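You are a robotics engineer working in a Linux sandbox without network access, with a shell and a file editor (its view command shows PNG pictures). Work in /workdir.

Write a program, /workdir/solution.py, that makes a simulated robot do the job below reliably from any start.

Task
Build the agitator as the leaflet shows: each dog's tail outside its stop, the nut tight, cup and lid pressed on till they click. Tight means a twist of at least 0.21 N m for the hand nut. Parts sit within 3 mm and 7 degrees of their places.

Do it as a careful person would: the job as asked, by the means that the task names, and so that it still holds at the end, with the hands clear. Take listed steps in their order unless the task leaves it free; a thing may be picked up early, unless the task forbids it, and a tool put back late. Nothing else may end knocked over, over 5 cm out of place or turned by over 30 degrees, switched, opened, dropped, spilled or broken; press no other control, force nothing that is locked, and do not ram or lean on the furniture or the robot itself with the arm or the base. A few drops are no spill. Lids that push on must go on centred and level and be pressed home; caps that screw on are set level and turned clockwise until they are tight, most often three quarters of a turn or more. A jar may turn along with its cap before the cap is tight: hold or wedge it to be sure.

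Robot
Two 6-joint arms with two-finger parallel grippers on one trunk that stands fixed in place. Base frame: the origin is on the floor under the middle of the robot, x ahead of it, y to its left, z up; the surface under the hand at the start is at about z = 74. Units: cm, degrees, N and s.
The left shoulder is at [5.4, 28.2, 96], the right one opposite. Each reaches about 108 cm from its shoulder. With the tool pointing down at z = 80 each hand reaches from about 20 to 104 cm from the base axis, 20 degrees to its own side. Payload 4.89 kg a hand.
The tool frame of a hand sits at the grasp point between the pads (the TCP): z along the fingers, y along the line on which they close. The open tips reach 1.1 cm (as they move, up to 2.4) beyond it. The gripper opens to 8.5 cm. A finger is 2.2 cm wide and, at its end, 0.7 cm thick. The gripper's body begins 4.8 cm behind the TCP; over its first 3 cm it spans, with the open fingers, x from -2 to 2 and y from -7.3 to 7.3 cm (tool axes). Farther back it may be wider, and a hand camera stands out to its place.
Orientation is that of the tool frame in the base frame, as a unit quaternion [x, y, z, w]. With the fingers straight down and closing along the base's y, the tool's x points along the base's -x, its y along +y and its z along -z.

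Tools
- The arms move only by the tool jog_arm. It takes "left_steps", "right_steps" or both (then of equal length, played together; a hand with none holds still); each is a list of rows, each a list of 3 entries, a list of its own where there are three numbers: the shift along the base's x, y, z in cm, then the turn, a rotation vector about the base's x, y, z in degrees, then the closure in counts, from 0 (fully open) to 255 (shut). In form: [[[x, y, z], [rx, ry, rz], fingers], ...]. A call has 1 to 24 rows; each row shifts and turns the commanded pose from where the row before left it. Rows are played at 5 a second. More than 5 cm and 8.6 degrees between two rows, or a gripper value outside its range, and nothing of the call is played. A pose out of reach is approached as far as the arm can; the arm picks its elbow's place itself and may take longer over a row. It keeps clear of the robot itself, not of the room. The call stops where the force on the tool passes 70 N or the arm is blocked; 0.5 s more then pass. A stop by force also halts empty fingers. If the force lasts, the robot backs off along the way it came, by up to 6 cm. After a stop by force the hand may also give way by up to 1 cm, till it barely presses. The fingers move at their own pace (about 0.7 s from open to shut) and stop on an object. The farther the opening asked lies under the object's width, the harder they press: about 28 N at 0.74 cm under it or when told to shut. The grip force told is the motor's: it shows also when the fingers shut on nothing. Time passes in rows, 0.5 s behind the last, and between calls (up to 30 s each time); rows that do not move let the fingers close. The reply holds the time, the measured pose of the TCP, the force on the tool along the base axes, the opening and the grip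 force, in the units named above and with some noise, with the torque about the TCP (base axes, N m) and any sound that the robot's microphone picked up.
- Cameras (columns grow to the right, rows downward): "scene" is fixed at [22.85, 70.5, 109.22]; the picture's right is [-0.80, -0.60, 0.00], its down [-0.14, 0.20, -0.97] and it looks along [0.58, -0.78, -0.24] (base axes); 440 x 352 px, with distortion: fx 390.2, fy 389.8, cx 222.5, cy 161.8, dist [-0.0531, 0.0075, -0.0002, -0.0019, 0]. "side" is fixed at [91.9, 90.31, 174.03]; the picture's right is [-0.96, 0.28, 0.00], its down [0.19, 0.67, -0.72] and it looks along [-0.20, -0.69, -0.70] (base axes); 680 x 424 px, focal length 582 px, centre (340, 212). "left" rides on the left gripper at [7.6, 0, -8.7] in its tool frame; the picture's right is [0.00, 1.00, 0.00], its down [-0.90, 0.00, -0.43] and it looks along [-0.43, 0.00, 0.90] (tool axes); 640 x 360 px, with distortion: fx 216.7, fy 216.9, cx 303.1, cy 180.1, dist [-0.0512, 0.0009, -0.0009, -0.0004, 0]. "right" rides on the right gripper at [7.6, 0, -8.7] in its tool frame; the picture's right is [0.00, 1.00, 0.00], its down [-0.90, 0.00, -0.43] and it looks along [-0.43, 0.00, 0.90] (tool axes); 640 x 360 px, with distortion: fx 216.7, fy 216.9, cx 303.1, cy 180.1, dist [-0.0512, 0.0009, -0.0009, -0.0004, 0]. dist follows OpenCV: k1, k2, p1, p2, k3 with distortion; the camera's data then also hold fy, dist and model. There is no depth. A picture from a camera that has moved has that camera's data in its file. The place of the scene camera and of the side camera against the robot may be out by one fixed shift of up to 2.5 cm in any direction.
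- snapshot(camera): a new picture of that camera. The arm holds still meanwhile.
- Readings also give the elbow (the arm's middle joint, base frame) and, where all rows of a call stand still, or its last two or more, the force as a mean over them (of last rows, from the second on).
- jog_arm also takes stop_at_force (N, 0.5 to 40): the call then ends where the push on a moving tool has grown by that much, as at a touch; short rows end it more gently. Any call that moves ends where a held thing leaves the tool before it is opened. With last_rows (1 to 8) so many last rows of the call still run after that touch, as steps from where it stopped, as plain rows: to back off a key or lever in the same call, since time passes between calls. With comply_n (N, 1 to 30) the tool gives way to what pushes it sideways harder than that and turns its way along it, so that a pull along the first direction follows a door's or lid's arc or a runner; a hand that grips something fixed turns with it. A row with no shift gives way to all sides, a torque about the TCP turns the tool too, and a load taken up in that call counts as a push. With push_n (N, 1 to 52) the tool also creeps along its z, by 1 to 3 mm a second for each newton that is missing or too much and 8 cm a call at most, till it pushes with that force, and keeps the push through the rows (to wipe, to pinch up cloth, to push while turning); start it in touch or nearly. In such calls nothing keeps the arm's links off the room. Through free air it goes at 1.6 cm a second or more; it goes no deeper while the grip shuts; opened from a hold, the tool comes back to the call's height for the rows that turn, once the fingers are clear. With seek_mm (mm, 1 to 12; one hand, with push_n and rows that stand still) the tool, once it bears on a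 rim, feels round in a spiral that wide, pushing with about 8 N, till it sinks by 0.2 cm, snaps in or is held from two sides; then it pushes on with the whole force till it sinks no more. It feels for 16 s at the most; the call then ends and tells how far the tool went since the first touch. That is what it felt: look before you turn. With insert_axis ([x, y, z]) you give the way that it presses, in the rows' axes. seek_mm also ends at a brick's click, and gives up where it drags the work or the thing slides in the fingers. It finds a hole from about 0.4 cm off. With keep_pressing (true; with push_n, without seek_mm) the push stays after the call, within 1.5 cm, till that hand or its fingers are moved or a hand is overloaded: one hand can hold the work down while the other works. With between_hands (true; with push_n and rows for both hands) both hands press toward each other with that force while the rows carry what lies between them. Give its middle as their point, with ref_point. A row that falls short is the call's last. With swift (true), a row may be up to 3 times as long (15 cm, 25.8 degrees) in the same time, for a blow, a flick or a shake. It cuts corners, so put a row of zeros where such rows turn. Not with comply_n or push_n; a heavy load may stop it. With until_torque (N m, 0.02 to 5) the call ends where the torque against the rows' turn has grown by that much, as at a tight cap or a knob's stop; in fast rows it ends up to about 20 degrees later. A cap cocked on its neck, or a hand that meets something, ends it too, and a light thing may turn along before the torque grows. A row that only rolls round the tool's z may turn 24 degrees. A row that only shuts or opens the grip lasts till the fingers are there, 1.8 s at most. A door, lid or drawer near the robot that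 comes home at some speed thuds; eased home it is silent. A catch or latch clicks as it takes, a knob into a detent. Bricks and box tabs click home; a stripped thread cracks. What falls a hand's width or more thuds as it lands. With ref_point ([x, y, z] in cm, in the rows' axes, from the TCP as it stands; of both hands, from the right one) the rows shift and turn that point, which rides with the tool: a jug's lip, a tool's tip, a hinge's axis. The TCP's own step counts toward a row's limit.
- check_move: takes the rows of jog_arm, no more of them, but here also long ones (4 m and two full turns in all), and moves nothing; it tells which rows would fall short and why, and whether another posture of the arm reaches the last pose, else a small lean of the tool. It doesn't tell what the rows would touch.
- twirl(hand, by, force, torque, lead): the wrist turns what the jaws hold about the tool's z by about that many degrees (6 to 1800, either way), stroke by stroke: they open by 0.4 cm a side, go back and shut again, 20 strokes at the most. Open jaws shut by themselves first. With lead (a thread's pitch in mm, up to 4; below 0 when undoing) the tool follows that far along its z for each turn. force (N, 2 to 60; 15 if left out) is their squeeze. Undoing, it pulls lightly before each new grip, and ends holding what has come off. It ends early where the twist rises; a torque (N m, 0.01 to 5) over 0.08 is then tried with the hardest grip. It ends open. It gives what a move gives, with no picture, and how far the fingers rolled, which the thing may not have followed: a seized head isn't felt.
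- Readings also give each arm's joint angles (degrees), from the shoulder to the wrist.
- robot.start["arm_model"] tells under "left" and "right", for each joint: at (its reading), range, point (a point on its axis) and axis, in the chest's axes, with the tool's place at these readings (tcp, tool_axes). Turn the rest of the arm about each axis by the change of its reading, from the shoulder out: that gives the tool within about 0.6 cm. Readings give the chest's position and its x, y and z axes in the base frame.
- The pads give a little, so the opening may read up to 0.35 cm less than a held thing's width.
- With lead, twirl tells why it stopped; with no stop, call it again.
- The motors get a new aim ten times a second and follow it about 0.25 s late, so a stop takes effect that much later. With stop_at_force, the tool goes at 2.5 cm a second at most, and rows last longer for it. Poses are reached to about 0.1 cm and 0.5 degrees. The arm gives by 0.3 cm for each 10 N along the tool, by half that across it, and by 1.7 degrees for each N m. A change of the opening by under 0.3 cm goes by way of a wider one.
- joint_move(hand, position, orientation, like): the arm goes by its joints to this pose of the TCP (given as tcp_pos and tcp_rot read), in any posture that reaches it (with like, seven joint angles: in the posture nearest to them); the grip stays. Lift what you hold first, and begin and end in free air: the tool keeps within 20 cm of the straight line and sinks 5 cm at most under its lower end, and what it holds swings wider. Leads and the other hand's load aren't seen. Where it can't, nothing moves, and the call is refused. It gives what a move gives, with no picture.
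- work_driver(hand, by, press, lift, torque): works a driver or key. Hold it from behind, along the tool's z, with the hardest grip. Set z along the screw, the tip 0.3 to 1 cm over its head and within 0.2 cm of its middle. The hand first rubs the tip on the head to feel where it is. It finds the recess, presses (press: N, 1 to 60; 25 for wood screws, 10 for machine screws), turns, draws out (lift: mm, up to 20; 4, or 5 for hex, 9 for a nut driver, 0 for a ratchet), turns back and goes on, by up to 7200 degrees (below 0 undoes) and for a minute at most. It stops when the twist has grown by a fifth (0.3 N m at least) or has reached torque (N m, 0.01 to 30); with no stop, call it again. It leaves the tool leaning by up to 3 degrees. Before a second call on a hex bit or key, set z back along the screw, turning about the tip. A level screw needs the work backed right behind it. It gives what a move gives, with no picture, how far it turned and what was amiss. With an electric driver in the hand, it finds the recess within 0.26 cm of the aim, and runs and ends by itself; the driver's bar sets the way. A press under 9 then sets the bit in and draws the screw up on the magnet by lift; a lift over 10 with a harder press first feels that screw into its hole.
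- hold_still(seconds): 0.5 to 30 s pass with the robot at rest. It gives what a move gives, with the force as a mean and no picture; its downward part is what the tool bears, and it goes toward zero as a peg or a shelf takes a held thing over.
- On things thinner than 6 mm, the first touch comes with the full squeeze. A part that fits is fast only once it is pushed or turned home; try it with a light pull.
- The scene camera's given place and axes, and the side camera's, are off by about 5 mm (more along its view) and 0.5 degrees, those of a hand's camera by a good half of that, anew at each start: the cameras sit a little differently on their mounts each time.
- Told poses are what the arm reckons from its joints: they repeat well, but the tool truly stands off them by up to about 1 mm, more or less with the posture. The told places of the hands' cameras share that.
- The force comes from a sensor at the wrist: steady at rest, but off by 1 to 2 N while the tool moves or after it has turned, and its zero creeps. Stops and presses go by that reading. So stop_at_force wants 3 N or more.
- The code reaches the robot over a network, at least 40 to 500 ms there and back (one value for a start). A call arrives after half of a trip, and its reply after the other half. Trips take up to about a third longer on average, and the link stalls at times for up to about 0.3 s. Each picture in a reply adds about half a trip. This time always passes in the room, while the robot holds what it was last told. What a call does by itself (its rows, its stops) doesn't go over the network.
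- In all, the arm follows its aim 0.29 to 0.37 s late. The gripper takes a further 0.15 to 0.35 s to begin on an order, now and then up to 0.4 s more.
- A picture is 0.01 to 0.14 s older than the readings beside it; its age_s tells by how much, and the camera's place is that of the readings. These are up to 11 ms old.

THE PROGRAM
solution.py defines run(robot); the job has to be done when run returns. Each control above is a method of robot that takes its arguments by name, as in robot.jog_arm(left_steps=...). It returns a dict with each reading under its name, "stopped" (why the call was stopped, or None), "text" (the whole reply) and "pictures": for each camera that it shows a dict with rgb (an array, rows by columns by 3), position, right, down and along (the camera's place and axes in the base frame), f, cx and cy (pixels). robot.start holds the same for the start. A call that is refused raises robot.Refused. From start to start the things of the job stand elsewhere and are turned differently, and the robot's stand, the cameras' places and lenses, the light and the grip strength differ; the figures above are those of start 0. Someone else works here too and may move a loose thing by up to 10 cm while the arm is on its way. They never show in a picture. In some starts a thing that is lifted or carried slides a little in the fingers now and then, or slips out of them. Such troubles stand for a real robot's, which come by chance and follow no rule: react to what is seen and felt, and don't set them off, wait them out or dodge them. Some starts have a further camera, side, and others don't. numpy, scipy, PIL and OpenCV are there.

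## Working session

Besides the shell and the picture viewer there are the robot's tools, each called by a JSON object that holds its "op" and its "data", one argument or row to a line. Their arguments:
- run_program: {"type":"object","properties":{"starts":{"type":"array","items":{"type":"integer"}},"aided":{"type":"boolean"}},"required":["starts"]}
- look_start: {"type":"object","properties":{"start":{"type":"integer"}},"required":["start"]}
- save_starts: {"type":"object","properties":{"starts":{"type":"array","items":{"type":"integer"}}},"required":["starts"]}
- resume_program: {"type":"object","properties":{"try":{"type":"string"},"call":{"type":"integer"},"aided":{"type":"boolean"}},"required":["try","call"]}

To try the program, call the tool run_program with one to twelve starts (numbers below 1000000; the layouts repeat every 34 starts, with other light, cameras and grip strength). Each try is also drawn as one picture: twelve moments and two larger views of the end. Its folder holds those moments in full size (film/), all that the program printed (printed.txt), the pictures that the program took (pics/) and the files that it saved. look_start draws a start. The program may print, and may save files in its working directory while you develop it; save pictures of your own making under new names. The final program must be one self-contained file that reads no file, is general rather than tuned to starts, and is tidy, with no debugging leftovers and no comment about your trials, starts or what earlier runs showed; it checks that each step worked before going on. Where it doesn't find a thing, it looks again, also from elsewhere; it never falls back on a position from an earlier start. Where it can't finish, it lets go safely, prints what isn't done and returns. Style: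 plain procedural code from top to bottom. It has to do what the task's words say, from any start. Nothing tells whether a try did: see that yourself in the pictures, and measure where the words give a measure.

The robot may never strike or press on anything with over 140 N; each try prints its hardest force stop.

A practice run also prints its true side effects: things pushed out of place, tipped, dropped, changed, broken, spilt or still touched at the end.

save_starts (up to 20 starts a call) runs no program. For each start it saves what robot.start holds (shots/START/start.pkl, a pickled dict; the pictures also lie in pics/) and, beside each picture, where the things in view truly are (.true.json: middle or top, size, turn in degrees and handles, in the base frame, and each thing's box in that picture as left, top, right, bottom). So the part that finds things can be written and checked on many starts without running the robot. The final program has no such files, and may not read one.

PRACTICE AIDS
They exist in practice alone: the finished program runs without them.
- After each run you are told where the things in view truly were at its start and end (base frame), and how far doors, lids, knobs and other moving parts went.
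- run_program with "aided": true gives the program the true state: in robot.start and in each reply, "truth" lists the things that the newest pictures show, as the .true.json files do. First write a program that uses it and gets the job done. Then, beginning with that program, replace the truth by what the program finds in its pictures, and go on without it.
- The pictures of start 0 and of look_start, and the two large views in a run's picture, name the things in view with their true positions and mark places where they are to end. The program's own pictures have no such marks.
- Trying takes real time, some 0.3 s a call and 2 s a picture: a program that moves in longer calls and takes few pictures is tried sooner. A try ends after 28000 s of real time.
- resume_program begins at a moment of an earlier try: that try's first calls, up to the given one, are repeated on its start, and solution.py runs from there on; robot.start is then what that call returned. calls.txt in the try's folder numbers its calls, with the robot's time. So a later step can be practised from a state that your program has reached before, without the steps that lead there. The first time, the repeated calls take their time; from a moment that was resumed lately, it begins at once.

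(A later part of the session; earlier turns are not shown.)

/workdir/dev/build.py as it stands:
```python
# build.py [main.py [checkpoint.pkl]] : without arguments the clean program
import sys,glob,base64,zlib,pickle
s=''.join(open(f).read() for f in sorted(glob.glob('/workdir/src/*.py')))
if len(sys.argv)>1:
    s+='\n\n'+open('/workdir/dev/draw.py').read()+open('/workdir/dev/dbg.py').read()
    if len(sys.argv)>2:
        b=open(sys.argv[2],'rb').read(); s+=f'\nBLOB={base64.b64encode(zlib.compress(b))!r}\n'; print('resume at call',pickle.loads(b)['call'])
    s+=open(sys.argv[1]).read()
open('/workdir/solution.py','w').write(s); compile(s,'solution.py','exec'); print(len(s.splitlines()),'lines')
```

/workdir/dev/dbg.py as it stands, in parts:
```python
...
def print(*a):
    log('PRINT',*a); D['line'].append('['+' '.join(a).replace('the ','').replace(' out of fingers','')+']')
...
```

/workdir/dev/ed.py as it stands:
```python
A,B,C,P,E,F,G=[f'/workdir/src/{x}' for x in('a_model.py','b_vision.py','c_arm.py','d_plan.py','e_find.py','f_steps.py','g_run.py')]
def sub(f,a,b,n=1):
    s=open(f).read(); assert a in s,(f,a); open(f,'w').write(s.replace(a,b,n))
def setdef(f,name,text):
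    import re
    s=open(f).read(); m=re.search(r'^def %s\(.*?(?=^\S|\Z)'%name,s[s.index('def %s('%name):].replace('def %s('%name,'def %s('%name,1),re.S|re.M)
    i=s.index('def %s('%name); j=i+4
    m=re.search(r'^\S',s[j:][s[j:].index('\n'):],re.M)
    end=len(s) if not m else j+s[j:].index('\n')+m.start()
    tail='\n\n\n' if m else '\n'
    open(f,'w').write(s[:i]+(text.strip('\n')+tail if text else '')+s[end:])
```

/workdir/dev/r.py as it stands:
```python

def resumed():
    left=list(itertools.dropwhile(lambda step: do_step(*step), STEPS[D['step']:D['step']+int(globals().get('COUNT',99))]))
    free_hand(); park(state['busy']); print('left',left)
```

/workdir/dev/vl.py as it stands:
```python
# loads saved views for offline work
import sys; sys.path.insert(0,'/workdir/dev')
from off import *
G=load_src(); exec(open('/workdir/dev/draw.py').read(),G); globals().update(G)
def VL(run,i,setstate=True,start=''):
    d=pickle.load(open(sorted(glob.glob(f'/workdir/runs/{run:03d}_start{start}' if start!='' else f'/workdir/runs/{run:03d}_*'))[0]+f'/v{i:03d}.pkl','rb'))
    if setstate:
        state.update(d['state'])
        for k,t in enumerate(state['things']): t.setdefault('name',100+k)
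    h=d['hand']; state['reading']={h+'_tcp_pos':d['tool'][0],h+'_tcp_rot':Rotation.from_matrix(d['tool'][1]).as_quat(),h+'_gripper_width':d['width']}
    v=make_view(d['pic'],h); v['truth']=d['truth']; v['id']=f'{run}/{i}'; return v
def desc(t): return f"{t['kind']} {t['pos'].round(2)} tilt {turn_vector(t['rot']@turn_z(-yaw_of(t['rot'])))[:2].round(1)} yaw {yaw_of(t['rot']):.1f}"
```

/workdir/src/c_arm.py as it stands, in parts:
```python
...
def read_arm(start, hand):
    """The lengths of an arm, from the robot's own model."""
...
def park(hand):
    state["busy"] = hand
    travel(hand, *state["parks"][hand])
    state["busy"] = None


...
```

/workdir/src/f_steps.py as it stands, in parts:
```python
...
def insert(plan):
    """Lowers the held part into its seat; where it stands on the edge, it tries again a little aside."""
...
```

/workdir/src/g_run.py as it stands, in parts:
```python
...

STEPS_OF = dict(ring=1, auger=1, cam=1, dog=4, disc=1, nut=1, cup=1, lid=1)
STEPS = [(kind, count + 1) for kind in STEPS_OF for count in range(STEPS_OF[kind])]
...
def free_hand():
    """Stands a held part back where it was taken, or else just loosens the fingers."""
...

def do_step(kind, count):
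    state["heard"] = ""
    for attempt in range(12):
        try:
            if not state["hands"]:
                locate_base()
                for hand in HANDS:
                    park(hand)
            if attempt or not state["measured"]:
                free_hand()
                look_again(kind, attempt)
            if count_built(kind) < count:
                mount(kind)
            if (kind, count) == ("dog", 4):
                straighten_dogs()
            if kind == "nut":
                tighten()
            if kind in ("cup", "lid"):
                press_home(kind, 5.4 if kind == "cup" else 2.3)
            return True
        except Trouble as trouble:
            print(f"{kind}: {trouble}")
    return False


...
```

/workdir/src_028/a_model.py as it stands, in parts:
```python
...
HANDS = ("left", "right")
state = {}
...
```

```bash
cd /workdir && python - <<'EOF'
import sys; sys.path.insert(0,'dev')
from ed import *
s=open(G).read().replace('STEPS_OF','COUNTS'); open(G,'w').write(s)
setdef(G,'run','''
def build():
    """Does the steps in their order; returns the parts that are left."""
    for done, (kind, count) in enumerate(STEPS):
        if not do_step(kind, count):
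            return [kind for kind, _ in STEPS[done:]]
    return []


def clear_hands():
    try:
        free_hand()
    except Trouble as trouble:
        print(f"letting go: {trouble}")
    try:
        if state["busy"]:
            park(state["busy"])
    except Trouble as trouble:
        print(f"drawing back: {trouble}")


def run(robot):
    state.update(robot=robot, reading=robot.start, heard="", held=None, busy=None, hands=[], things=[], balls={},
                 measured=False, board=75.0, closure={hand: 0 for hand in HANDS},
                 camera_error={hand: np.zeros(6) for hand in HANDS},
                 arms={hand: read_arm(robot.start, hand) for hand in HANDS})
    left = build()
    clear_hands()
    print("Not done: " + ", ".join(left) if left else "The agitator is built.")
''')
sub(G,'''        except Trouble as trouble:
            print(f"{kind}: {trouble}")''','''        except (Trouble, ValueError) as trouble:
            print(f"{kind}: {trouble}")''')
sub(G,'''def do_step(kind, count):
''','''def do_step(kind, count):
    """Builds on one part, looking again and trying anew after a trouble; returns whether it worked."""
''')
EOF
python dev/build.py dev/r.py; awk 'length>120{print FILENAME": "FNR": "length}' src/*.py | wc -l; ls runs/022_start0 | head -5; cat dev/fall.py; cat dev/x6.py
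```

```text
2027 lines
13
calls.txt
film
film.png
log.txt
o015.jpg
from vl import *
def last_views(run,s,n=24):
    fs=sorted(glob.glob(f'/workdir/runs/{run:03d}_start{s}/v*.pkl'))[-n:]
    return [VL(run,int(f[-7:-4]),start=s) for f in fs]
def truths(vs):
    T={}
    for v in vs:
        for t in v['truth'] or []:
            if t['name'] in NAMES: T[t['name'],tuple(np.round(t['centre'],0))]=t
    return list(T.values())
if __name__=='__main__':
  for s in (0,2,4,7,13,15):
    vs=last_views(22,s); T=truths(vs); b=[t for t in T if NAMES[t['name']]=='base'][0]
    if s==0: print(T[3])
    print(s,' | '.join(f"{NAMES[t['name']]} r{flat_distance(t['centre'],b['centre']):.0f} t{t['tilt']} z{t['foot_top_z'][0]-74.9:.1f}-{t['foot_top_z'][1]-74.9:.1f}" for t in sorted(T,key=lambda t:t['name']) if NAMES[t['name']] not in('base','leaflet')))
import random
def tr(kind):
    return ','.join(f"r{flat_distance(t['centre'],the('base')['pos']):.0f}t{t['tilt']}" for t in D['truth'] or [] if NAMES.get(t['name'])==kind)
def drop(kind):
    plan=get_plan(loose(kind),plan_mounting); part,hand=plan['part'],plan['hand']; pick(plan)
    b=the('base')['pos']; d=(part['pos']-b)*[1,1,0]; d/=np.linalg.norm(d)
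    spot=b+d*(13+radius_of(kind))+random.uniform(12,22)*UP
    try: carry(*grasp_pose(plan['way'],plan['lean'],spot,plan['pick']))
    except Trouble as t: print(str(t))
    state['held']=None; set_opening(hand,opening(hand)+(0.1 if kind=='nut' else 0.3)); set_opening(hand,opening(hand)+2)
def run(robot):
    random.seed(int(robot.start['left_tcp_pos'][0]*100))
    STEPS[:]=STEPS[:1]
    try:
        D['truth']=robot.start.get('truth'); _run(Proxy(robot))
        for kind in ('auger','cup','nut'):
            dropped=0
            for attempt in range(1,8):
                try:
                    if dropped: 
                        free_hand(); views=survey(attempt); find_fallen(views,kind)
                        note('true '+','.join({f"r{flat_distance(t['centre'],the('base')['pos']):.0f}t{t['tilt']}" for v in views for t in v['truth'] or [] if NAMES.get(t['name'])==kind}))
                    if not loose(kind): 
                        if attempt>2: break
                        continue
                    if loose(kind)[0]['kind']==kind:
                        if dropped>=2 or D.get('stood')==kind: break
                        note(f"| {D['n']}:drop {kind}"); dropped+=1; drop(kind)
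                    else:
                        checkpoint(f'{kind}{attempt}'); D['stood']=kind; stand_up(loose(kind)[0]); note('STOOD')
                except Trouble as t: print(str(t))
    finally: flush()
```

{"op": "run_program", "data": {
  "starts": [136,137,138,139,140,141,142,143,144,145,146,147],
  "aided": true
}}

```text
start 136: the program crashed; ended at 115 s after 42 calls; force stops 0; side effects: none; picture: runs/030_start136/film.png
truly, at the start (base frame, cm): agitator base middle [82.8, -3.6, 86.8], turned -92.0 degrees; thrust ring middle [72.4, 15.2, 75.3], turned -92.0 degrees; auger middle [93.0, 27.3, 79.7], turned -91.0 degrees; dog cam middle [71.8, -27.4, 75.7], turned 166.0 degrees; drive dog middle [65.7, -33.7, 75.8], turned 94.0 degrees; drive dog middle [72.5, -41.2, 75.8], turned -54.0 degrees; drive dog middle [69.5, -34.5, 75.8], turned -10.0 degrees; drive dog middle [83.0, -47.0, 75.8], turned 165.0 degrees; retainer disc middle [71.1, 25.0, 76.0], turned 134.0 degrees; hand nut middle [72.1, 36.0, 75.7], turned 169.0 degrees; softener cup middle [86.3, -24.6, 79.1], turned 174.0 degrees; cup lid middle [84.9, -36.8, 76.1], turned 0.0 degrees
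truly, at the end (base frame, cm): agitator base middle [82.8, -3.6, 86.8], turned -92.0 degrees; thrust ring middle [81.2, 10.7, 75.3], turned 87.0 degrees; auger middle [93.0, 27.3, 79.7], turned -91.0 degrees; dog cam middle [71.8, -27.4, 75.7], turned 166.0 degrees; drive dog middle [65.7, -33.7, 75.8], turned 94.0 degrees; drive dog middle [72.5, -41.2, 75.8], turned -54.0 degrees; drive dog middle [69.5, -34.5, 75.8], turned -10.0 degrees; drive dog middle [83.0, -47.0, 75.8], turned 165.0 degrees; retainer disc middle [71.1, 25.0, 76.0], turned 134.0 degrees; hand nut middle [72.1, 36.0, 75.7], turned 169.0 degrees; softener cup middle [86.3, -24.6, 79.1], turned 174.0 degrees; cup lid middle [84.9, -36.8, 76.1], turned 0.0 degrees; agitator kit board middle [90.8, -3.8, 74.9], turned -92.0 degrees
unpy>", line 203, in _run_module_as_main
  File "<frozen runpy>", line 88, in _run_code
  File "solution.py", line 2021, in run
    else: _run(Proxy(robot))
          ~~~~^^^^^^^^^^^^^^
  File "solution.py", line 1859, in run
    left = build()
  File "solution.py", line 1837, in build
    if not do_step(kind, count):
           ~~~~~~~^^^^^^^^^^^^^
  File "solution.py", line 1961, in g
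    r=f(*a,**k)
  File "solution.py", line 1821, in do_step
    mount(kind)
    ~~~~~^^^^^^
  File "solution.py", line 1640, in mount
    bring(plan)
    ~~~~~^^^^^^
  File "solution.py", line 1503, in bring
    carry(*grasp_pose(plan["way"], plan["lean"], spot, plan["put"]))
    ~~~~~^^^^^^^^^^^^^^^^^^^^^^^^^^^^^^^^^^^^^^^^^^^^^^^^^^^^^^^^^^^
  File "solution.py", line 1448, in carry
    move(hand, poses + [(position, rotation)])
    ~~~~^^^^^^^^^^^^^^^^^^^^^^^^^^^^^^^^^^^^^^
  File "solution.py", line 626, in move
    stopped = play(hand, [(p1 - p0, turn_vector(r1 @ r0.T)) for (p0, r0), (p1, r1) in zip(path, path[1:])])
  File "solution.py", line 600, in play
    reply = order("jog_arm", **{hand + "_steps": rows[first:first + 24]}, **options)
  File "solution.py", line 570, in order
    reply = getattr(state["robot"], name)(**arguments)
  File "solution.py", line 1917, in f
    log('  ',name,h[0],len(rows or []),d,np.round(a,1) if rows else '',rows[-1][2] if rows else '',opts or '','->',r[h+'_tcp_pos'],'F',r[h+'_wrist_force'],'T',r[h+'_ft_torque'],'w',r[h+'_gripper_width'],r[h+'_gripper_force'],('STOP '+r['stopped']) if r['stopped'] else '',extra or '')
                                         ~~~~~~~~^^^^^
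    return _wrapfunc(a, 'round', decimals=decimals, out=out)
    return _wrapit(obj, method, *args, **kwds)
    result = getattr(arr, method)(*args, **kwds)
numpy._core._exceptions._UFuncNoLoopError: ufunc 'multiply' did not contain a loop with signature matching types (dtype('<U5'), dtype('float64')) -> None

start 137: the program crashed; ended at 943 s after 459 calls; force stops 0; side effects: none; picture: runs/030_start137/film.png
truly, at the start (base frame, cm): agitator base middle [84.7, 0.4, 86.8], turned -89.0 degrees; thrust ring middle [73.5, 18.8, 75.3], turned -89.0 degrees; auger middle [87.5, 25.9, 79.7], turned 25.0 degrees; dog cam middle [71.9, -37.3, 75.7], turned 144.0 degrees; drive dog middle [90.5, -28.5, 75.8], turned -40.0 degrees; drive dog middle [83.3, -37.1, 75.8], turned 97.0 degrees; drive dog middle [66.7, -12.6, 75.8], turned -179.0 degrees; drive dog middle [80.4, -25.9, 75.8], turned -116.0 degrees; retainer disc middle [74.3, 28.8, 76.0], turned -89.0 degrees; hand nut middle [76.2, 38.2, 75.7], turned -113.0 degrees; softener cup middle [91.0, -20.0, 79.1], turned -89.0 degrees; cup lid middle [91.9, -39.6, 76.1], turned 93.0 degrees
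truly, at the end (base frame, cm): agitator base middle [85.0, 0.0, 86.8], turned -98.0 degrees; thrust ring middle [85.0, 0.0, 84.8], turned -106.0 degrees; auger middle [85.0, 0.1, 90.1], turned 2.0 degrees; dog cam middle [84.9, 0.1, 94.7], turned 171.0 degrees; drive dog middle [84.8, 2.9, 95.2], turned 81.0 degrees; drive dog middle [87.8, 0.2, 95.2], turned -9.0 degrees; drive dog middle [82.2, 0.0, 95.2], turned 170.0 degrees; retainer disc middle [85.0, 0.1, 96.4], turned -115.0 degrees; hand nut middle [85.0, 0.0, 98.3], turned 173.0 degrees; softener cup middle [85.0, 0.1, 98.7], turned -95.0 degrees; cup lid middle [91.9, -39.6, 76.1], turned 93.0 degrees; agitator kit board middle [92.7, 0.5, 74.9], turned -89.0 degrees; leaflet middle [110.1, -21.7, 88.2], turned -89.0 degrees
 line 203, in _run_module_as_main
  File "<frozen runpy>", line 88, in _run_code
  File "solution.py", line 2021, in run
    else: _run(Proxy(robot))
          ~~~~^^^^^^^^^^^^^^
  File "solution.py", line 1859, in run
    left = build()
  File "solution.py", line 1837, in build
    if not do_step(kind, count):
           ~~~~~~~^^^^^^^^^^^^^
  File "solution.py", line 1961, in g
    r=f(*a,**k)
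  File "solution.py", line 1827, in do_step
    press_home(kind, 5.4 if kind == "cup" else 2.3)
    ~~~~~~~~~~^^^^^^^^^^^^^^^^^^^^^^^^^^^^^^^^^^^^^
  File "solution.py", line 1752, in press_home
    hand, _ = touch(SEAT[kind] + height, 1.3)
              ~~~~~^^^^^^^^^^^^^^^^^^^^^^^^^^
  File "solution.py", line 1961, in g
    r=f(*a,**k)
  File "solution.py", line 1315, in touch
    if not shift(hand, -3.0 * UP, 0.1, stop_at_force=4):
           ~~~~~^^^^^^^^^^^^^^^^^^^^^^^^^^^^^^^^^^^^^^^
  File "solution.py", line 633, in shift
    return play(hand, [(np.array(vector) / count, np.zeros(3))] * count, **options)
  File "solution.py", line 600, in play
    reply = order("jog_arm", **{hand + "_steps": rows[first:first + 24]}, **options)
  File "solution.py", line 570, in order
    reply = getattr(state["robot"], name)(**arguments)
  File "solution.py", line 1917, in f
    log('  ',name,h[0],len(rows or []),d,np.round(a,1) if rows else '',rows[-1][2] if rows else '',opts or '','->',r[h+'_tcp_pos'],'F',r[h+'_wrist_force'],'T',r[h+'_ft_torque'],'w',r[h+'_gripper_width'],r[h+'_gripper_force'],('STOP '+r['stopped']) if r['stopped'] else '',extra or '')
                                         ~~~~~~~~^^^^^
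    return _wrapfunc(a, 'round', decimals=decimals, out=out)
    return _wrapit(obj, method, *args, **kwds)
    result = getattr(arr, method)(*args, **kwds)
numpy._core._exceptions._UFuncNoLoopError: ufunc 'multiply' did not contain a loop with signature matching types (dtype('<U5'), dtype('float64')) -> None

start 138: the program crashed; ended at 906 s after 391 calls; force stops 0; side effects: agit cup is still touched; picture: runs/030_start138/film.png
truly, at the start (base frame, cm): agitator base middle [78.7, -6.3, 86.8], turned -91.0 degrees; thrust ring middle [79.9, 36.0, 75.3], turned 143.0 degrees; auger middle [78.6, 16.9, 79.7], turned 37.0 degrees; dog cam middle [69.6, -29.5, 75.7], turned 37.0 degrees; drive dog middle [59.7, -37.3, 75.8], turned -21.0 degrees; drive dog middle [61.1, -31.4, 75.8], turned 44.0 degrees; drive dog middle [68.1, -37.5, 75.8], turned 136.0 degrees; drive dog middle [89.5, -24.0, 75.8], turned 157.0 degrees; retainer disc middle [64.6, 23.5, 76.0], turned -76.0 degrees; hand nut middle [80.8, 27.1, 75.7], turned -25.0 degrees; softener cup middle [66.4, -47.5, 79.1], turned 75.0 degrees; cup lid middle [82.6, -43.8, 76.1], turned 11.0 degrees
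truly, at the end (base frame, cm): agitator base middle [78.6, -6.4, 86.8], turned -91.0 degrees; thrust ring middle [78.6, -6.3, 84.9], turned 117.0 degrees; auger middle [78.7, -6.4, 90.2], turned 26.0 degrees; dog cam middle [78.6, -6.3, 94.7], turned -3.0 degrees; drive dog middle [78.2, -3.6, 95.2], turned 87.0 degrees; drive dog middle [81.4, -5.9, 95.2], turned -4.0 degrees; drive dog middle [79.1, -9.1, 95.2], turned -92.0 degrees; drive dog middle [75.9, -6.8, 95.2], turned 175.0 degrees; retainer disc middle [78.7, -6.4, 96.4], turned -100.0 degrees; hand nut middle [78.6, -6.4, 98.3], turned -127.0 degrees; softener cup middle [78.6, -6.4, 98.7], turned 74.0 degrees; cup lid middle [82.6, -43.8, 76.1], turned 11.0 degrees; agitator kit board middle [86.7, -6.5, 74.9], turned -91.0 degrees; leaflet middle [103.2, -29.4, 88.2], turned -91.0 degrees
opt/tools/robot_link.py", line 74, in <module>
  File "solution.py", line 2021, in run
    else: _run(Proxy(robot))
          ~~~~^^^^^^^^^^^^^^
  File "solution.py", line 1859, in run
    left = build()
  File "solution.py", line 1837, in build
    if not do_step(kind, count):
           ~~~~~~~^^^^^^^^^^^^^
  File "solution.py", line 1961, in g
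    r=f(*a,**k)
  File "solution.py", line 1821, in do_step
    mount(kind)
    ~~~~~^^^^^^
  File "solution.py", line 1641, in mount
    insert(plan)
    ~~~~~~^^^^^^
  File "solution.py", line 1961, in g
    r=f(*a,**k)
  File "solution.py", line 1961, in g
    r=f(*a,**k)
  File "solution.py", line 1534, in insert
    lower(hand, part, RELEASE[kind] - 0.5, 0.1, 4)
    ~~~~~^^^^^^^^^^^^^^^^^^^^^^^^^^^^^^^^^^^^^^^^^
  File "solution.py", line 1961, in g
    r=f(*a,**k)
  File "solution.py", line 1496, in lower
    return shift(hand, (height - height_of(part)) * UP, stride, stop_at_force=force)
  File "solution.py", line 633, in shift
    return play(hand, [(np.array(vector) / count, np.zeros(3))] * count, **options)
  File "solution.py", line 600, in play
    reply = order("jog_arm", **{hand + "_steps": rows[first:first + 24]}, **options)
  File "solution.py", line 570, in order
    reply = getattr(state["robot"], name)(**arguments)
  File "solution.py", line 1917, in f
    log('  ',name,h[0],len(rows or []),d,np.round(a,1) if rows else '',rows[-1][2] if rows else '',opts or '','->',r[h+'_tcp_pos'],'F',r[h+'_wrist_force'],'T',r[h+'_ft_torque'],'w',r[h+'_gripper_width'],r[h+'_gripper_force'],('STOP '+r['stopped']) if r['stopped'] else '',extra or '')
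                                         ~~~~~~~~^^^^^
    return _wrapfunc(a, 'round', decimals=decimals, out=out)
    return _wrapit(obj, method, *args, **kwds)
    result = getattr(arr, method)(*args, **kwds)
numpy._core._exceptions._UFuncNoLoopError: ufunc 'multiply' did not contain a loop with signature matching types (dtype('<U5'), dtype('float64')) -> None

start 139: the program crashed; ended at 1136 s after 557 calls; force stops 0; side effects: agit cup is still touched; picture: runs/030_start139/film.png
truly, at the start (base frame, cm): agitator base middle [81.0, -0.5, 86.8], turned -85.0 degrees; thrust ring middle [73.4, 22.0, 75.3], turned 10.0 degrees; auger middle [83.6, 23.9, 79.7], turned 81.0 degrees; dog cam middle [70.7, -41.6, 75.7], turned -170.0 degrees; drive dog middle [75.6, -30.1, 75.8], turned -112.0 degrees; drive dog middle [74.5, -21.1, 75.8], turned -124.0 degrees; drive dog middle [70.4, -24.8, 75.8], turned -168.0 degrees; drive dog middle [68.7, -34.8, 75.8], turned 3.0 degrees; retainer disc middle [76.1, 44.2, 76.0], turned -133.0 degrees; hand nut middle [67.3, 39.5, 75.7], turned 79.0 degrees; softener cup middle [90.0, -23.3, 79.1], turned -73.0 degrees; cup lid middle [89.0, -42.7, 76.1], turned 68.0 degrees
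truly, at the end (base frame, cm): agitator base middle [80.8, -0.4, 86.8], turned -85.0 degrees; thrust ring middle [80.8, -0.4, 84.9], turned 1.0 degrees; auger middle [80.9, -0.4, 90.2], turned 68.0 degrees; dog cam middle [80.9, -0.4, 94.7], turned -177.0 degrees; drive dog middle [80.2, 2.3, 95.2], turned 93.0 degrees; drive dog middle [78.2, -1.1, 95.2], turned -174.0 degrees; drive dog middle [81.6, -3.1, 95.2], turned -87.0 degrees; drive dog middle [83.6, 0.3, 95.2], turned 2.0 degrees; retainer disc middle [80.9, -0.4, 96.4], turned 178.0 degrees; hand nut middle [80.8, -0.4, 98.3], turned -28.0 degrees; softener cup middle [80.9, -0.4, 98.7], turned -59.0 degrees; cup lid middle [89.0, -42.7, 76.1], turned 68.0 degrees; agitator kit board middle [88.9, 0.2, 74.9], turned -85.0 degrees; leaflet middle [107.8, -20.8, 88.2], turned -85.0 degrees
opt/tools/robot_link.py", line 74, in <module>
  File "solution.py", line 2021, in run
    else: _run(Proxy(robot))
          ~~~~^^^^^^^^^^^^^^
  File "solution.py", line 1859, in run
    left = build()
  File "solution.py", line 1837, in build
    if not do_step(kind, count):
           ~~~~~~~^^^^^^^^^^^^^
  File "solution.py", line 1961, in g
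    r=f(*a,**k)
  File "solution.py", line 1821, in do_step
    mount(kind)
    ~~~~~^^^^^^
  File "solution.py", line 1641, in mount
    insert(plan)
    ~~~~~~^^^^^^
  File "solution.py", line 1961, in g
    r=f(*a,**k)
  File "solution.py", line 1961, in g
    r=f(*a,**k)
  File "solution.py", line 1534, in insert
    lower(hand, part, RELEASE[kind] - 0.5, 0.1, 4)
    ~~~~~^^^^^^^^^^^^^^^^^^^^^^^^^^^^^^^^^^^^^^^^^
  File "solution.py", line 1961, in g
    r=f(*a,**k)
  File "solution.py", line 1496, in lower
    return shift(hand, (height - height_of(part)) * UP, stride, stop_at_force=force)
  File "solution.py", line 633, in shift
    return play(hand, [(np.array(vector) / count, np.zeros(3))] * count, **options)
  File "solution.py", line 600, in play
    reply = order("jog_arm", **{hand + "_steps": rows[first:first + 24]}, **options)
  File "solution.py", line 570, in order
    reply = getattr(state["robot"], name)(**arguments)
  File "solution.py", line 1917, in f
    log('  ',name,h[0],len(rows or []),d,np.round(a,1) if rows else '',rows[-1][2] if rows else '',opts or '','->',r[h+'_tcp_pos'],'F',r[h+'_wrist_force'],'T',r[h+'_ft_torque'],'w',r[h+'_gripper_width'],r[h+'_gripper_force'],('STOP '+r['stopped']) if r['stopped'] else '',extra or '')
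                                         ~~~~~~~~^^^^^
    return _wrapfunc(a, 'round', decimals=decimals, out=out)
    return _wrapit(obj, method, *args, **kwds)
    result = getattr(arr, method)(*args, **kwds)
numpy._core._exceptions._UFuncNoLoopError: ufunc 'multiply' did not contain a loop with signature matching types (dtype('<U5'), dtype('float64')) -> None

start 140: the program crashed; ended at 778 s after 435 calls; force stops 0; side effects: agit cup is still touched; picture: runs/030_start140/film.png
truly, at the start (base frame, cm): agitator base middle [80.8, 0.5, 86.8], turned -90.0 degrees; thrust ring middle [69.8, 19.1, 75.3], turned -90.0 degrees; auger middle [86.9, 20.8, 79.7], turned 26.0 degrees; dog cam middle [74.6, -23.0, 75.7], turned 34.0 degrees; drive dog middle [63.7, -37.9, 75.8], turned 42.0 degrees; drive dog middle [62.7, -14.9, 75.8], turned -14.0 degrees; drive dog middle [85.8, -30.0, 75.8], turned -122.0 degrees; drive dog middle [68.0, -35.6, 75.8], turned 0.0 degrees; retainer disc middle [87.0, 35.2, 76.0], turned -43.0 degrees; hand nut middle [75.1, 39.0, 75.7], turned -123.0 degrees; softener cup middle [86.7, -20.0, 79.1], turned -90.0 degrees; cup lid middle [80.3, -41.9, 76.1], turned 174.0 degrees
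truly, at the end (base frame, cm): agitator base middle [80.8, 0.6, 86.8], turned -91.0 degrees; thrust ring middle [80.8, 0.6, 84.9], turned -97.0 degrees; auger middle [80.8, 0.5, 90.2], turned 15.0 degrees; dog cam middle [80.8, 0.5, 94.7], turned 1.0 degrees; drive dog middle [81.4, -2.1, 95.2], turned -89.0 degrees; drive dog middle [83.4, 1.2, 95.2], turned 2.0 degrees; drive dog middle [78.1, -0.1, 95.2], turned -176.0 degrees; drive dog middle [80.1, 3.2, 95.2], turned 89.0 degrees; retainer disc middle [80.8, 0.5, 96.4], turned -68.0 degrees; hand nut middle [80.8, 0.6, 98.3], turned -173.0 degrees; softener cup middle [80.7, 0.5, 98.7], turned -79.0 degrees; cup lid middle [80.3, -41.9, 76.1], turned 174.0 degrees; agitator kit board middle [88.8, 0.5, 74.9], turned -90.0 degrees; leaflet middle [105.8, -22.0, 88.2], turned -90.0 degrees
opt/tools/robot_link.py", line 74, in <module>
  File "solution.py", line 2021, in run
    else: _run(Proxy(robot))
          ~~~~^^^^^^^^^^^^^^
  File "solution.py", line 1859, in run
    left = build()
  File "solution.py", line 1837, in build
    if not do_step(kind, count):
           ~~~~~~~^^^^^^^^^^^^^
  File "solution.py", line 1961, in g
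    r=f(*a,**k)
  File "solution.py", line 1821, in do_step
    mount(kind)
    ~~~~~^^^^^^
  File "solution.py", line 1641, in mount
    insert(plan)
    ~~~~~~^^^^^^
  File "solution.py", line 1961, in g
    r=f(*a,**k)
  File "solution.py", line 1961, in g
    r=f(*a,**k)
  File "solution.py", line 1534, in insert
    lower(hand, part, RELEASE[kind] - 0.5, 0.1, 4)
    ~~~~~^^^^^^^^^^^^^^^^^^^^^^^^^^^^^^^^^^^^^^^^^
  File "solution.py", line 1961, in g
    r=f(*a,**k)
  File "solution.py", line 1496, in lower
    return shift(hand, (height - height_of(part)) * UP, stride, stop_at_force=force)
  File "solution.py", line 633, in shift
    return play(hand, [(np.array(vector) / count, np.zeros(3))] * count, **options)
  File "solution.py", line 600, in play
    reply = order("jog_arm", **{hand + "_steps": rows[first:first + 24]}, **options)
  File "solution.py", line 570, in order
    reply = getattr(state["robot"], name)(**arguments)
  File "solution.py", line 1917, in f
    log('  ',name,h[0],len(rows or []),d,np.round(a,1) if rows else '',rows[-1][2] if rows else '',opts or '','->',r[h+'_tcp_pos'],'F',r[h+'_wrist_force'],'T',r[h+'_ft_torque'],'w',r[h+'_gripper_width'],r[h+'_gripper_force'],('STOP '+r['stopped']) if r['stopped'] else '',extra or '')
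                                         ~~~~~~~~^^^^^
    return _wrapfunc(a, 'round', decimals=decimals, out=out)
    return _wrapit(obj, method, *args, **kwds)
    result = getattr(arr, method)(*args, **kwds)
numpy._core._exceptions._UFuncNoLoopError: ufunc 'multiply' did not contain a loop with signature matching types (dtype('<U5'), dtype('float64')) -> None

start 141: the program crashed; ended at 833 s after 403 calls; force stops 0; side effects: agit cup is still touched; picture: runs/030_start141/film.png
truly, at the start (base frame, cm): agitator base middle [82.6, -15.4, 86.8], turned -90.0 degrees; thrust ring middle [84.3, 11.0, 75.3], turned 24.0 degrees; auger middle [72.2, 25.6, 79.7], turned -12.0 degrees; dog cam middle [77.8, -35.9, 75.7], turned 11.0 degrees; drive dog middle [94.1, -48.4, 75.8], turned 172.0 degrees; drive dog middle [73.2, -48.4, 75.8], turned 170.0 degrees; drive dog middle [67.6, -47.7, 75.8], turned 2.0 degrees; drive dog middle [63.8, -41.4, 75.8], turned 34.0 degrees; retainer disc middle [69.4, 10.5, 76.0], turned 89.0 degrees; hand nut middle [87.2, 4.0, 75.7], turned -78.0 degrees; softener cup middle [88.6, -35.9, 79.1], turned -90.0 degrees; cup lid middle [85.7, -51.2, 76.1], turned 77.0 degrees
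truly, at the end (base frame, cm): agitator base middle [82.5, -15.3, 86.8], turned -90.0 degrees; thrust ring middle [82.6, -15.3, 84.9], turned 84.0 degrees; auger middle [82.6, -15.3, 90.2], turned -39.0 degrees; dog cam middle [82.5, -15.3, 94.7], turned 0.0 degrees; drive dog middle [79.9, -15.9, 95.2], turned -179.0 degrees; drive dog middle [83.1, -18.1, 95.2], turned -88.0 degrees; drive dog middle [85.3, -14.7, 95.2], turned -3.0 degrees; drive dog middle [82.0, -12.6, 95.2], turned 88.0 degrees; retainer disc middle [82.6, -15.3, 96.4], turned 69.0 degrees; hand nut middle [82.5, -15.3, 98.3], turned -129.0 degrees; softener cup middle [82.6, -15.4, 98.7], turned -62.0 degrees; cup lid middle [85.7, -51.2, 76.1], turned 77.0 degrees; agitator kit board middle [90.6, -15.4, 74.9], turned -90.0 degrees; leaflet middle [107.7, -37.9, 88.2], turned -90.0 degrees
opt/tools/robot_link.py", line 74, in <module>
  File "solution.py", line 2021, in run
    else: _run(Proxy(robot))
          ~~~~^^^^^^^^^^^^^^
  File "solution.py", line 1859, in run
    left = build()
  File "solution.py", line 1837, in build
    if not do_step(kind, count):
           ~~~~~~~^^^^^^^^^^^^^
  File "solution.py", line 1961, in g
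    r=f(*a,**k)
  File "solution.py", line 1821, in do_step
    mount(kind)
    ~~~~~^^^^^^
  File "solution.py", line 1641, in mount
    insert(plan)
    ~~~~~~^^^^^^
  File "solution.py", line 1961, in g
    r=f(*a,**k)
  File "solution.py", line 1961, in g
    r=f(*a,**k)
  File "solution.py", line 1534, in insert
    lower(hand, part, RELEASE[kind] - 0.5, 0.1, 4)
    ~~~~~^^^^^^^^^^^^^^^^^^^^^^^^^^^^^^^^^^^^^^^^^
  File "solution.py", line 1961, in g
    r=f(*a,**k)
  File "solution.py", line 1496, in lower
    return shift(hand, (height - height_of(part)) * UP, stride, stop_at_force=force)
  File "solution.py", line 633, in shift
    return play(hand, [(np.array(vector) / count, np.zeros(3))] * count, **options)
  File "solution.py", line 600, in play
    reply = order("jog_arm", **{hand + "_steps": rows[first:first + 24]}, **options)
  File "solution.py", line 570, in order
    reply = getattr(state["robot"], name)(**arguments)
  File "solution.py", line 1917, in f
    log('  ',name,h[0],len(rows or []),d,np.round(a,1) if rows else '',rows[-1][2] if rows else '',opts or '','->',r[h+'_tcp_pos'],'F',r[h+'_wrist_force'],'T',r[h+'_ft_torque'],'w',r[h+'_gripper_width'],r[h+'_gripper_force'],('STOP '+r['stopped']) if r['stopped'] else '',extra or '')
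                                         ~~~~~~~~^^^^^
    return _wrapfunc(a, 'round', decimals=decimals, out=out)
    return _wrapit(obj, method, *args, **kwds)
    result = getattr(arr, method)(*args, **kwds)
numpy._core._exceptions._UFuncNoLoopError: ufunc 'multiply' did not contain a loop with signature matching types (dtype('<U5'), dtype('float64')) -> None

start 142: the program crashed; ended at 977 s after 479 calls; force stops 0; side effects: agit cup is still touched; picture: runs/030_start142/film.png
truly, at the start (base frame, cm): agitator base middle [86.3, -6.4, 86.8], turned -85.0 degrees; thrust ring middle [70.5, 15.7, 75.3], turned 49.0 degrees; auger middle [95.2, 22.5, 79.7], turned -88.0 degrees; dog cam middle [79.4, -26.5, 75.7], turned -85.0 degrees; drive dog middle [76.1, -47.5, 75.8], turned -43.0 degrees; drive dog middle [98.8, -47.3, 75.8], turned 84.0 degrees; drive dog middle [70.7, -41.3, 75.8], turned 84.0 degrees; drive dog middle [68.8, -23.3, 75.8], turned 4.0 degrees; retainer disc middle [81.3, 36.0, 76.0], turned -112.0 degrees; hand nut middle [86.4, 17.2, 75.7], turned 17.0 degrees; softener cup middle [93.9, -26.3, 79.1], turned -85.0 degrees; cup lid middle [85.1, -43.4, 76.1], turned -108.0 degrees
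truly, at the end (base frame, cm): agitator base middle [86.5, -6.2, 86.8], turned -90.0 degrees; thrust ring middle [86.5, -6.2, 84.9], turned 24.0 degrees; auger middle [86.5, -6.3, 90.2], turned -111.0 degrees; dog cam middle [86.5, -6.2, 94.7], turned -89.0 degrees; drive dog middle [89.3, -5.6, 95.2], turned -2.0 degrees; drive dog middle [86.0, -3.5, 95.2], turned 89.0 degrees; drive dog middle [83.8, -6.8, 95.2], turned 179.0 degrees; drive dog middle [87.1, -8.9, 95.2], turned -89.0 degrees; retainer disc middle [86.5, -6.3, 96.4], turned -158.0 degrees; hand nut middle [86.5, -6.2, 98.3], turned -38.0 degrees; softener cup middle [86.5, -6.3, 98.7], turned -74.0 degrees; cup lid middle [85.2, -43.4, 76.1], turned -108.0 degrees; agitator kit board middle [94.3, -5.7, 74.9], turned -85.0 degrees; leaflet middle [113.1, -26.8, 88.2], turned -85.0 degrees
opt/tools/robot_link.py", line 74, in <module>
  File "solution.py", line 2021, in run
    else: _run(Proxy(robot))
          ~~~~^^^^^^^^^^^^^^
  File "solution.py", line 1859, in run
    left = build()
  File "solution.py", line 1837, in build
    if not do_step(kind, count):
           ~~~~~~~^^^^^^^^^^^^^
  File "solution.py", line 1961, in g
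    r=f(*a,**k)
  File "solution.py", line 1821, in do_step
    mount(kind)
    ~~~~~^^^^^^
  File "solution.py", line 1641, in mount
    insert(plan)
    ~~~~~~^^^^^^
  File "solution.py", line 1961, in g
    r=f(*a,**k)
  File "solution.py", line 1961, in g
    r=f(*a,**k)
  File "solution.py", line 1534, in insert
    lower(hand, part, RELEASE[kind] - 0.5, 0.1, 4)
    ~~~~~^^^^^^^^^^^^^^^^^^^^^^^^^^^^^^^^^^^^^^^^^
  File "solution.py", line 1961, in g
    r=f(*a,**k)
  File "solution.py", line 1496, in lower
    return shift(hand, (height - height_of(part)) * UP, stride, stop_at_force=force)
  File "solution.py", line 633, in shift
    return play(hand, [(np.array(vector) / count, np.zeros(3))] * count, **options)
  File "solution.py", line 600, in play
    reply = order("jog_arm", **{hand + "_steps": rows[first:first + 24]}, **options)
  File "solution.py", line 570, in order
    reply = getattr(state["robot"], name)(**arguments)
  File "solution.py", line 1917, in f
    log('  ',name,h[0],len(rows or []),d,np.round(a,1) if rows else '',rows[-1][2] if rows else '',opts or '','->',r[h+'_tcp_pos'],'F',r[h+'_wrist_force'],'T',r[h+'_ft_torque'],'w',r[h+'_gripper_width'],r[h+'_gripper_force'],('STOP '+r['stopped']) if r['stopped'] else '',extra or '')
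                                         ~~~~~~~~^^^^^
    return _wrapfunc(a, 'round', decimals=decimals, out=out)
    return _wrapit(obj, method, *args, **kwds)
    result = getattr(arr, method)(*args, **kwds)
numpy._core._exceptions._UFuncNoLoopError: ufunc 'multiply' did not contain a loop with signature matching types (dtype('<U5'), dtype('float64')) -> None

start 143: the program crashed; ended at 934 s after 464 calls; force stops 0; side effects: agit cup is still touched; picture: runs/030_start143/film.png
truly, at the start (base frame, cm): agitator base middle [83.8, -1.8, 86.8], turned -90.0 degrees; thrust ring middle [82.5, 36.1, 75.3], turned 147.0 degrees; auger middle [85.8, 23.8, 79.7], turned 93.0 degrees; dog cam middle [72.4, -42.3, 75.7], turned -73.0 degrees; drive dog middle [72.2, -21.7, 75.8], turned 140.0 degrees; drive dog middle [66.0, -20.0, 75.8], turned 9.0 degrees; drive dog middle [83.6, -45.3, 75.8], turned 117.0 degrees; drive dog middle [74.9, -30.8, 75.8], turned -68.0 degrees; retainer disc middle [70.0, 35.6, 76.0], turned -33.0 degrees; hand nut middle [75.7, 24.1, 75.7], turned -176.0 degrees; softener cup middle [89.8, -22.3, 79.1], turned -90.0 degrees; cup lid middle [89.2, -35.3, 76.1], turned -90.0 degrees
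truly, at the end (base frame, cm): agitator base middle [83.8, -1.6, 86.8], turned -91.0 degrees; thrust ring middle [83.8, -1.6, 84.9], turned 168.0 degrees; auger middle [83.8, -1.6, 90.2], turned 77.0 degrees; dog cam middle [83.8, -1.6, 94.7], turned -91.0 degrees; drive dog middle [81.1, -2.1, 95.2], turned -179.0 degrees; drive dog middle [86.6, -1.0, 95.2], turned -3.0 degrees; drive dog middle [84.3, -4.3, 95.2], turned -90.0 degrees; drive dog middle [83.3, 1.2, 95.2], turned 88.0 degrees; retainer disc middle [83.8, -1.6, 96.4], turned -54.0 degrees; hand nut middle [83.8, -1.6, 98.3], turned -172.0 degrees; softener cup middle [83.8, -1.6, 98.7], turned -79.0 degrees; cup lid middle [89.2, -35.3, 76.1], turned -90.0 degrees; agitator kit board middle [91.8, -1.8, 74.9], turned -90.0 degrees; leaflet middle [108.8, -24.3, 88.2], turned -90.0 degrees
opt/tools/robot_link.py", line 74, in <module>
  File "solution.py", line 2021, in run
    else: _run(Proxy(robot))
          ~~~~^^^^^^^^^^^^^^
  File "solution.py", line 1859, in run
    left = build()
  File "solution.py", line 1837, in build
    if not do_step(kind, count):
           ~~~~~~~^^^^^^^^^^^^^
  File "solution.py", line 1961, in g
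    r=f(*a,**k)
  File "solution.py", line 1821, in do_step
    mount(kind)
    ~~~~~^^^^^^
  File "solution.py", line 1641, in mount
    insert(plan)
    ~~~~~~^^^^^^
  File "solution.py", line 1961, in g
    r=f(*a,**k)
  File "solution.py", line 1961, in g
    r=f(*a,**k)
  File "solution.py", line 1534, in insert
    lower(hand, part, RELEASE[kind] - 0.5, 0.1, 4)
    ~~~~~^^^^^^^^^^^^^^^^^^^^^^^^^^^^^^^^^^^^^^^^^
  File "solution.py", line 1961, in g
    r=f(*a,**k)
  File "solution.py", line 1496, in lower
    return shift(hand, (height - height_of(part)) * UP, stride, stop_at_force=force)
  File "solution.py", line 633, in shift
    return play(hand, [(np.array(vector) / count, np.zeros(3))] * count, **options)
  File "solution.py", line 600, in play
    reply = order("jog_arm", **{hand + "_steps": rows[first:first + 24]}, **options)
  File "solution.py", line 570, in order
    reply = getattr(state["robot"], name)(**arguments)
  File "solution.py", line 1917, in f
    log('  ',name,h[0],len(rows or []),d,np.round(a,1) if rows else '',rows[-1][2] if rows else '',opts or '','->',r[h+'_tcp_pos'],'F',r[h+'_wrist_force'],'T',r[h+'_ft_torque'],'w',r[h+'_gripper_width'],r[h+'_gripper_force'],('STOP '+r['stopped']) if r['stopped'] else '',extra or '')
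                                         ~~~~~~~~^^^^^
    return _wrapfunc(a, 'round', decimals=decimals, out=out)
    return _wrapit(obj, method, *args, **kwds)
    result = getattr(arr, method)(*args, **kwds)
numpy._core._exceptions._UFuncNoLoopError: ufunc 'multiply' did not contain a loop with signature matching types (dtype('<U5'), dtype('float64')) -> None

start 144: the program crashed; ended at 182 s after 86 calls; force stops 0; side effects: none; picture: runs/030_start144/film.png
truly, at the start (base frame, cm): agitator base middle [86.7, -7.3, 86.8], turned -87.0 degrees; thrust ring middle [89.3, 15.4, 75.3], turned 177.0 degrees; auger middle [91.8, 26.1, 79.7], turned -93.0 degrees; dog cam middle [79.3, -27.2, 75.7], turned -87.0 degrees; drive dog middle [72.4, -45.0, 75.8], turned 105.0 degrees; drive dog middle [90.4, -50.5, 75.8], turned 110.0 degrees; drive dog middle [70.7, -24.4, 75.8], turned -162.0 degrees; drive dog middle [81.7, -44.0, 75.8], turned -173.0 degrees; retainer disc middle [69.4, 21.2, 76.0], turned 84.0 degrees; hand nut middle [80.3, 29.2, 75.7], turned -160.0 degrees; softener cup middle [93.8, -27.4, 79.1], turned -87.0 degrees; cup lid middle [93.4, -39.4, 76.1], turned -166.0 degrees
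truly, at the end (base frame, cm): agitator base middle [86.7, -7.3, 86.8], turned -87.0 degrees; thrust ring middle [86.7, -7.3, 84.8], turned 148.0 degrees; auger middle [86.7, -7.3, 90.1], turned -116.0 degrees; dog cam middle [81.0, -22.2, 75.7], turned -86.0 degrees; drive dog middle [72.4, -45.0, 75.8], turned 105.0 degrees; drive dog middle [90.4, -50.5, 75.8], turned 110.0 degrees; drive dog middle [70.7, -24.4, 75.8], turned -162.0 degrees; drive dog middle [81.7, -44.0, 75.8], turned -173.0 degrees; retainer disc middle [69.4, 21.2, 76.0], turned 84.0 degrees; hand nut middle [80.3, 29.2, 75.7], turned -160.0 degrees; softener cup middle [93.8, -27.4, 79.1], turned -87.0 degrees; cup lid middle [93.4, -39.4, 76.1], turned -166.0 degrees; agitator kit board middle [94.7, -6.8, 74.9], turned -87.0 degrees; leaflet middle [113.0, -28.3, 88.2], turned -87.0 degrees
unpy>", line 203, in _run_module_as_main
  File "<frozen runpy>", line 88, in _run_code
  File "solution.py", line 2021, in run
    else: _run(Proxy(robot))
          ~~~~^^^^^^^^^^^^^^
  File "solution.py", line 1859, in run
    left = build()
  File "solution.py", line 1837, in build
    if not do_step(kind, count):
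           ~~~~~~~^^^^^^^^^^^^^
  File "solution.py", line 1961, in g
    r=f(*a,**k)
  File "solution.py", line 1821, in do_step
    mount(kind)
    ~~~~~^^^^^^
  File "solution.py", line 1640, in mount
    bring(plan)
    ~~~~~^^^^^^
  File "solution.py", line 1503, in bring
    carry(*grasp_pose(plan["way"], plan["lean"], spot, plan["put"]))
    ~~~~~^^^^^^^^^^^^^^^^^^^^^^^^^^^^^^^^^^^^^^^^^^^^^^^^^^^^^^^^^^^
  File "solution.py", line 1448, in carry
    move(hand, poses + [(position, rotation)])
    ~~~~^^^^^^^^^^^^^^^^^^^^^^^^^^^^^^^^^^^^^^
  File "solution.py", line 626, in move
    stopped = play(hand, [(p1 - p0, turn_vector(r1 @ r0.T)) for (p0, r0), (p1, r1) in zip(path, path[1:])])
  File "solution.py", line 600, in play
    reply = order("jog_arm", **{hand + "_steps": rows[first:first + 24]}, **options)
  File "solution.py", line 570, in order
    reply = getattr(state["robot"], name)(**arguments)
  File "solution.py", line 1917, in f
    log('  ',name,h[0],len(rows or []),d,np.round(a,1) if rows else '',rows[-1][2] if rows else '',opts or '','->',r[h+'_tcp_pos'],'F',r[h+'_wrist_force'],'T',r[h+'_ft_torque'],'w',r[h+'_gripper_width'],r[h+'_gripper_force'],('STOP '+r['stopped']) if r['stopped'] else '',extra or '')
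                                         ~~~~~~~~^^^^^
    return _wrapfunc(a, 'round', decimals=decimals, out=out)
    return _wrapit(obj, method, *args, **kwds)
    result = getattr(arr, method)(*args, **kwds)
numpy._core._exceptions._UFuncNoLoopError: ufunc 'multiply' did not contain a loop with signature matching types (dtype('<U5'), dtype('float64')) -> None

start 145: the program crashed; ended at 909 s after 413 calls; force stops 0; side effects: agit cup is still touched; picture: runs/030_start145/film.png
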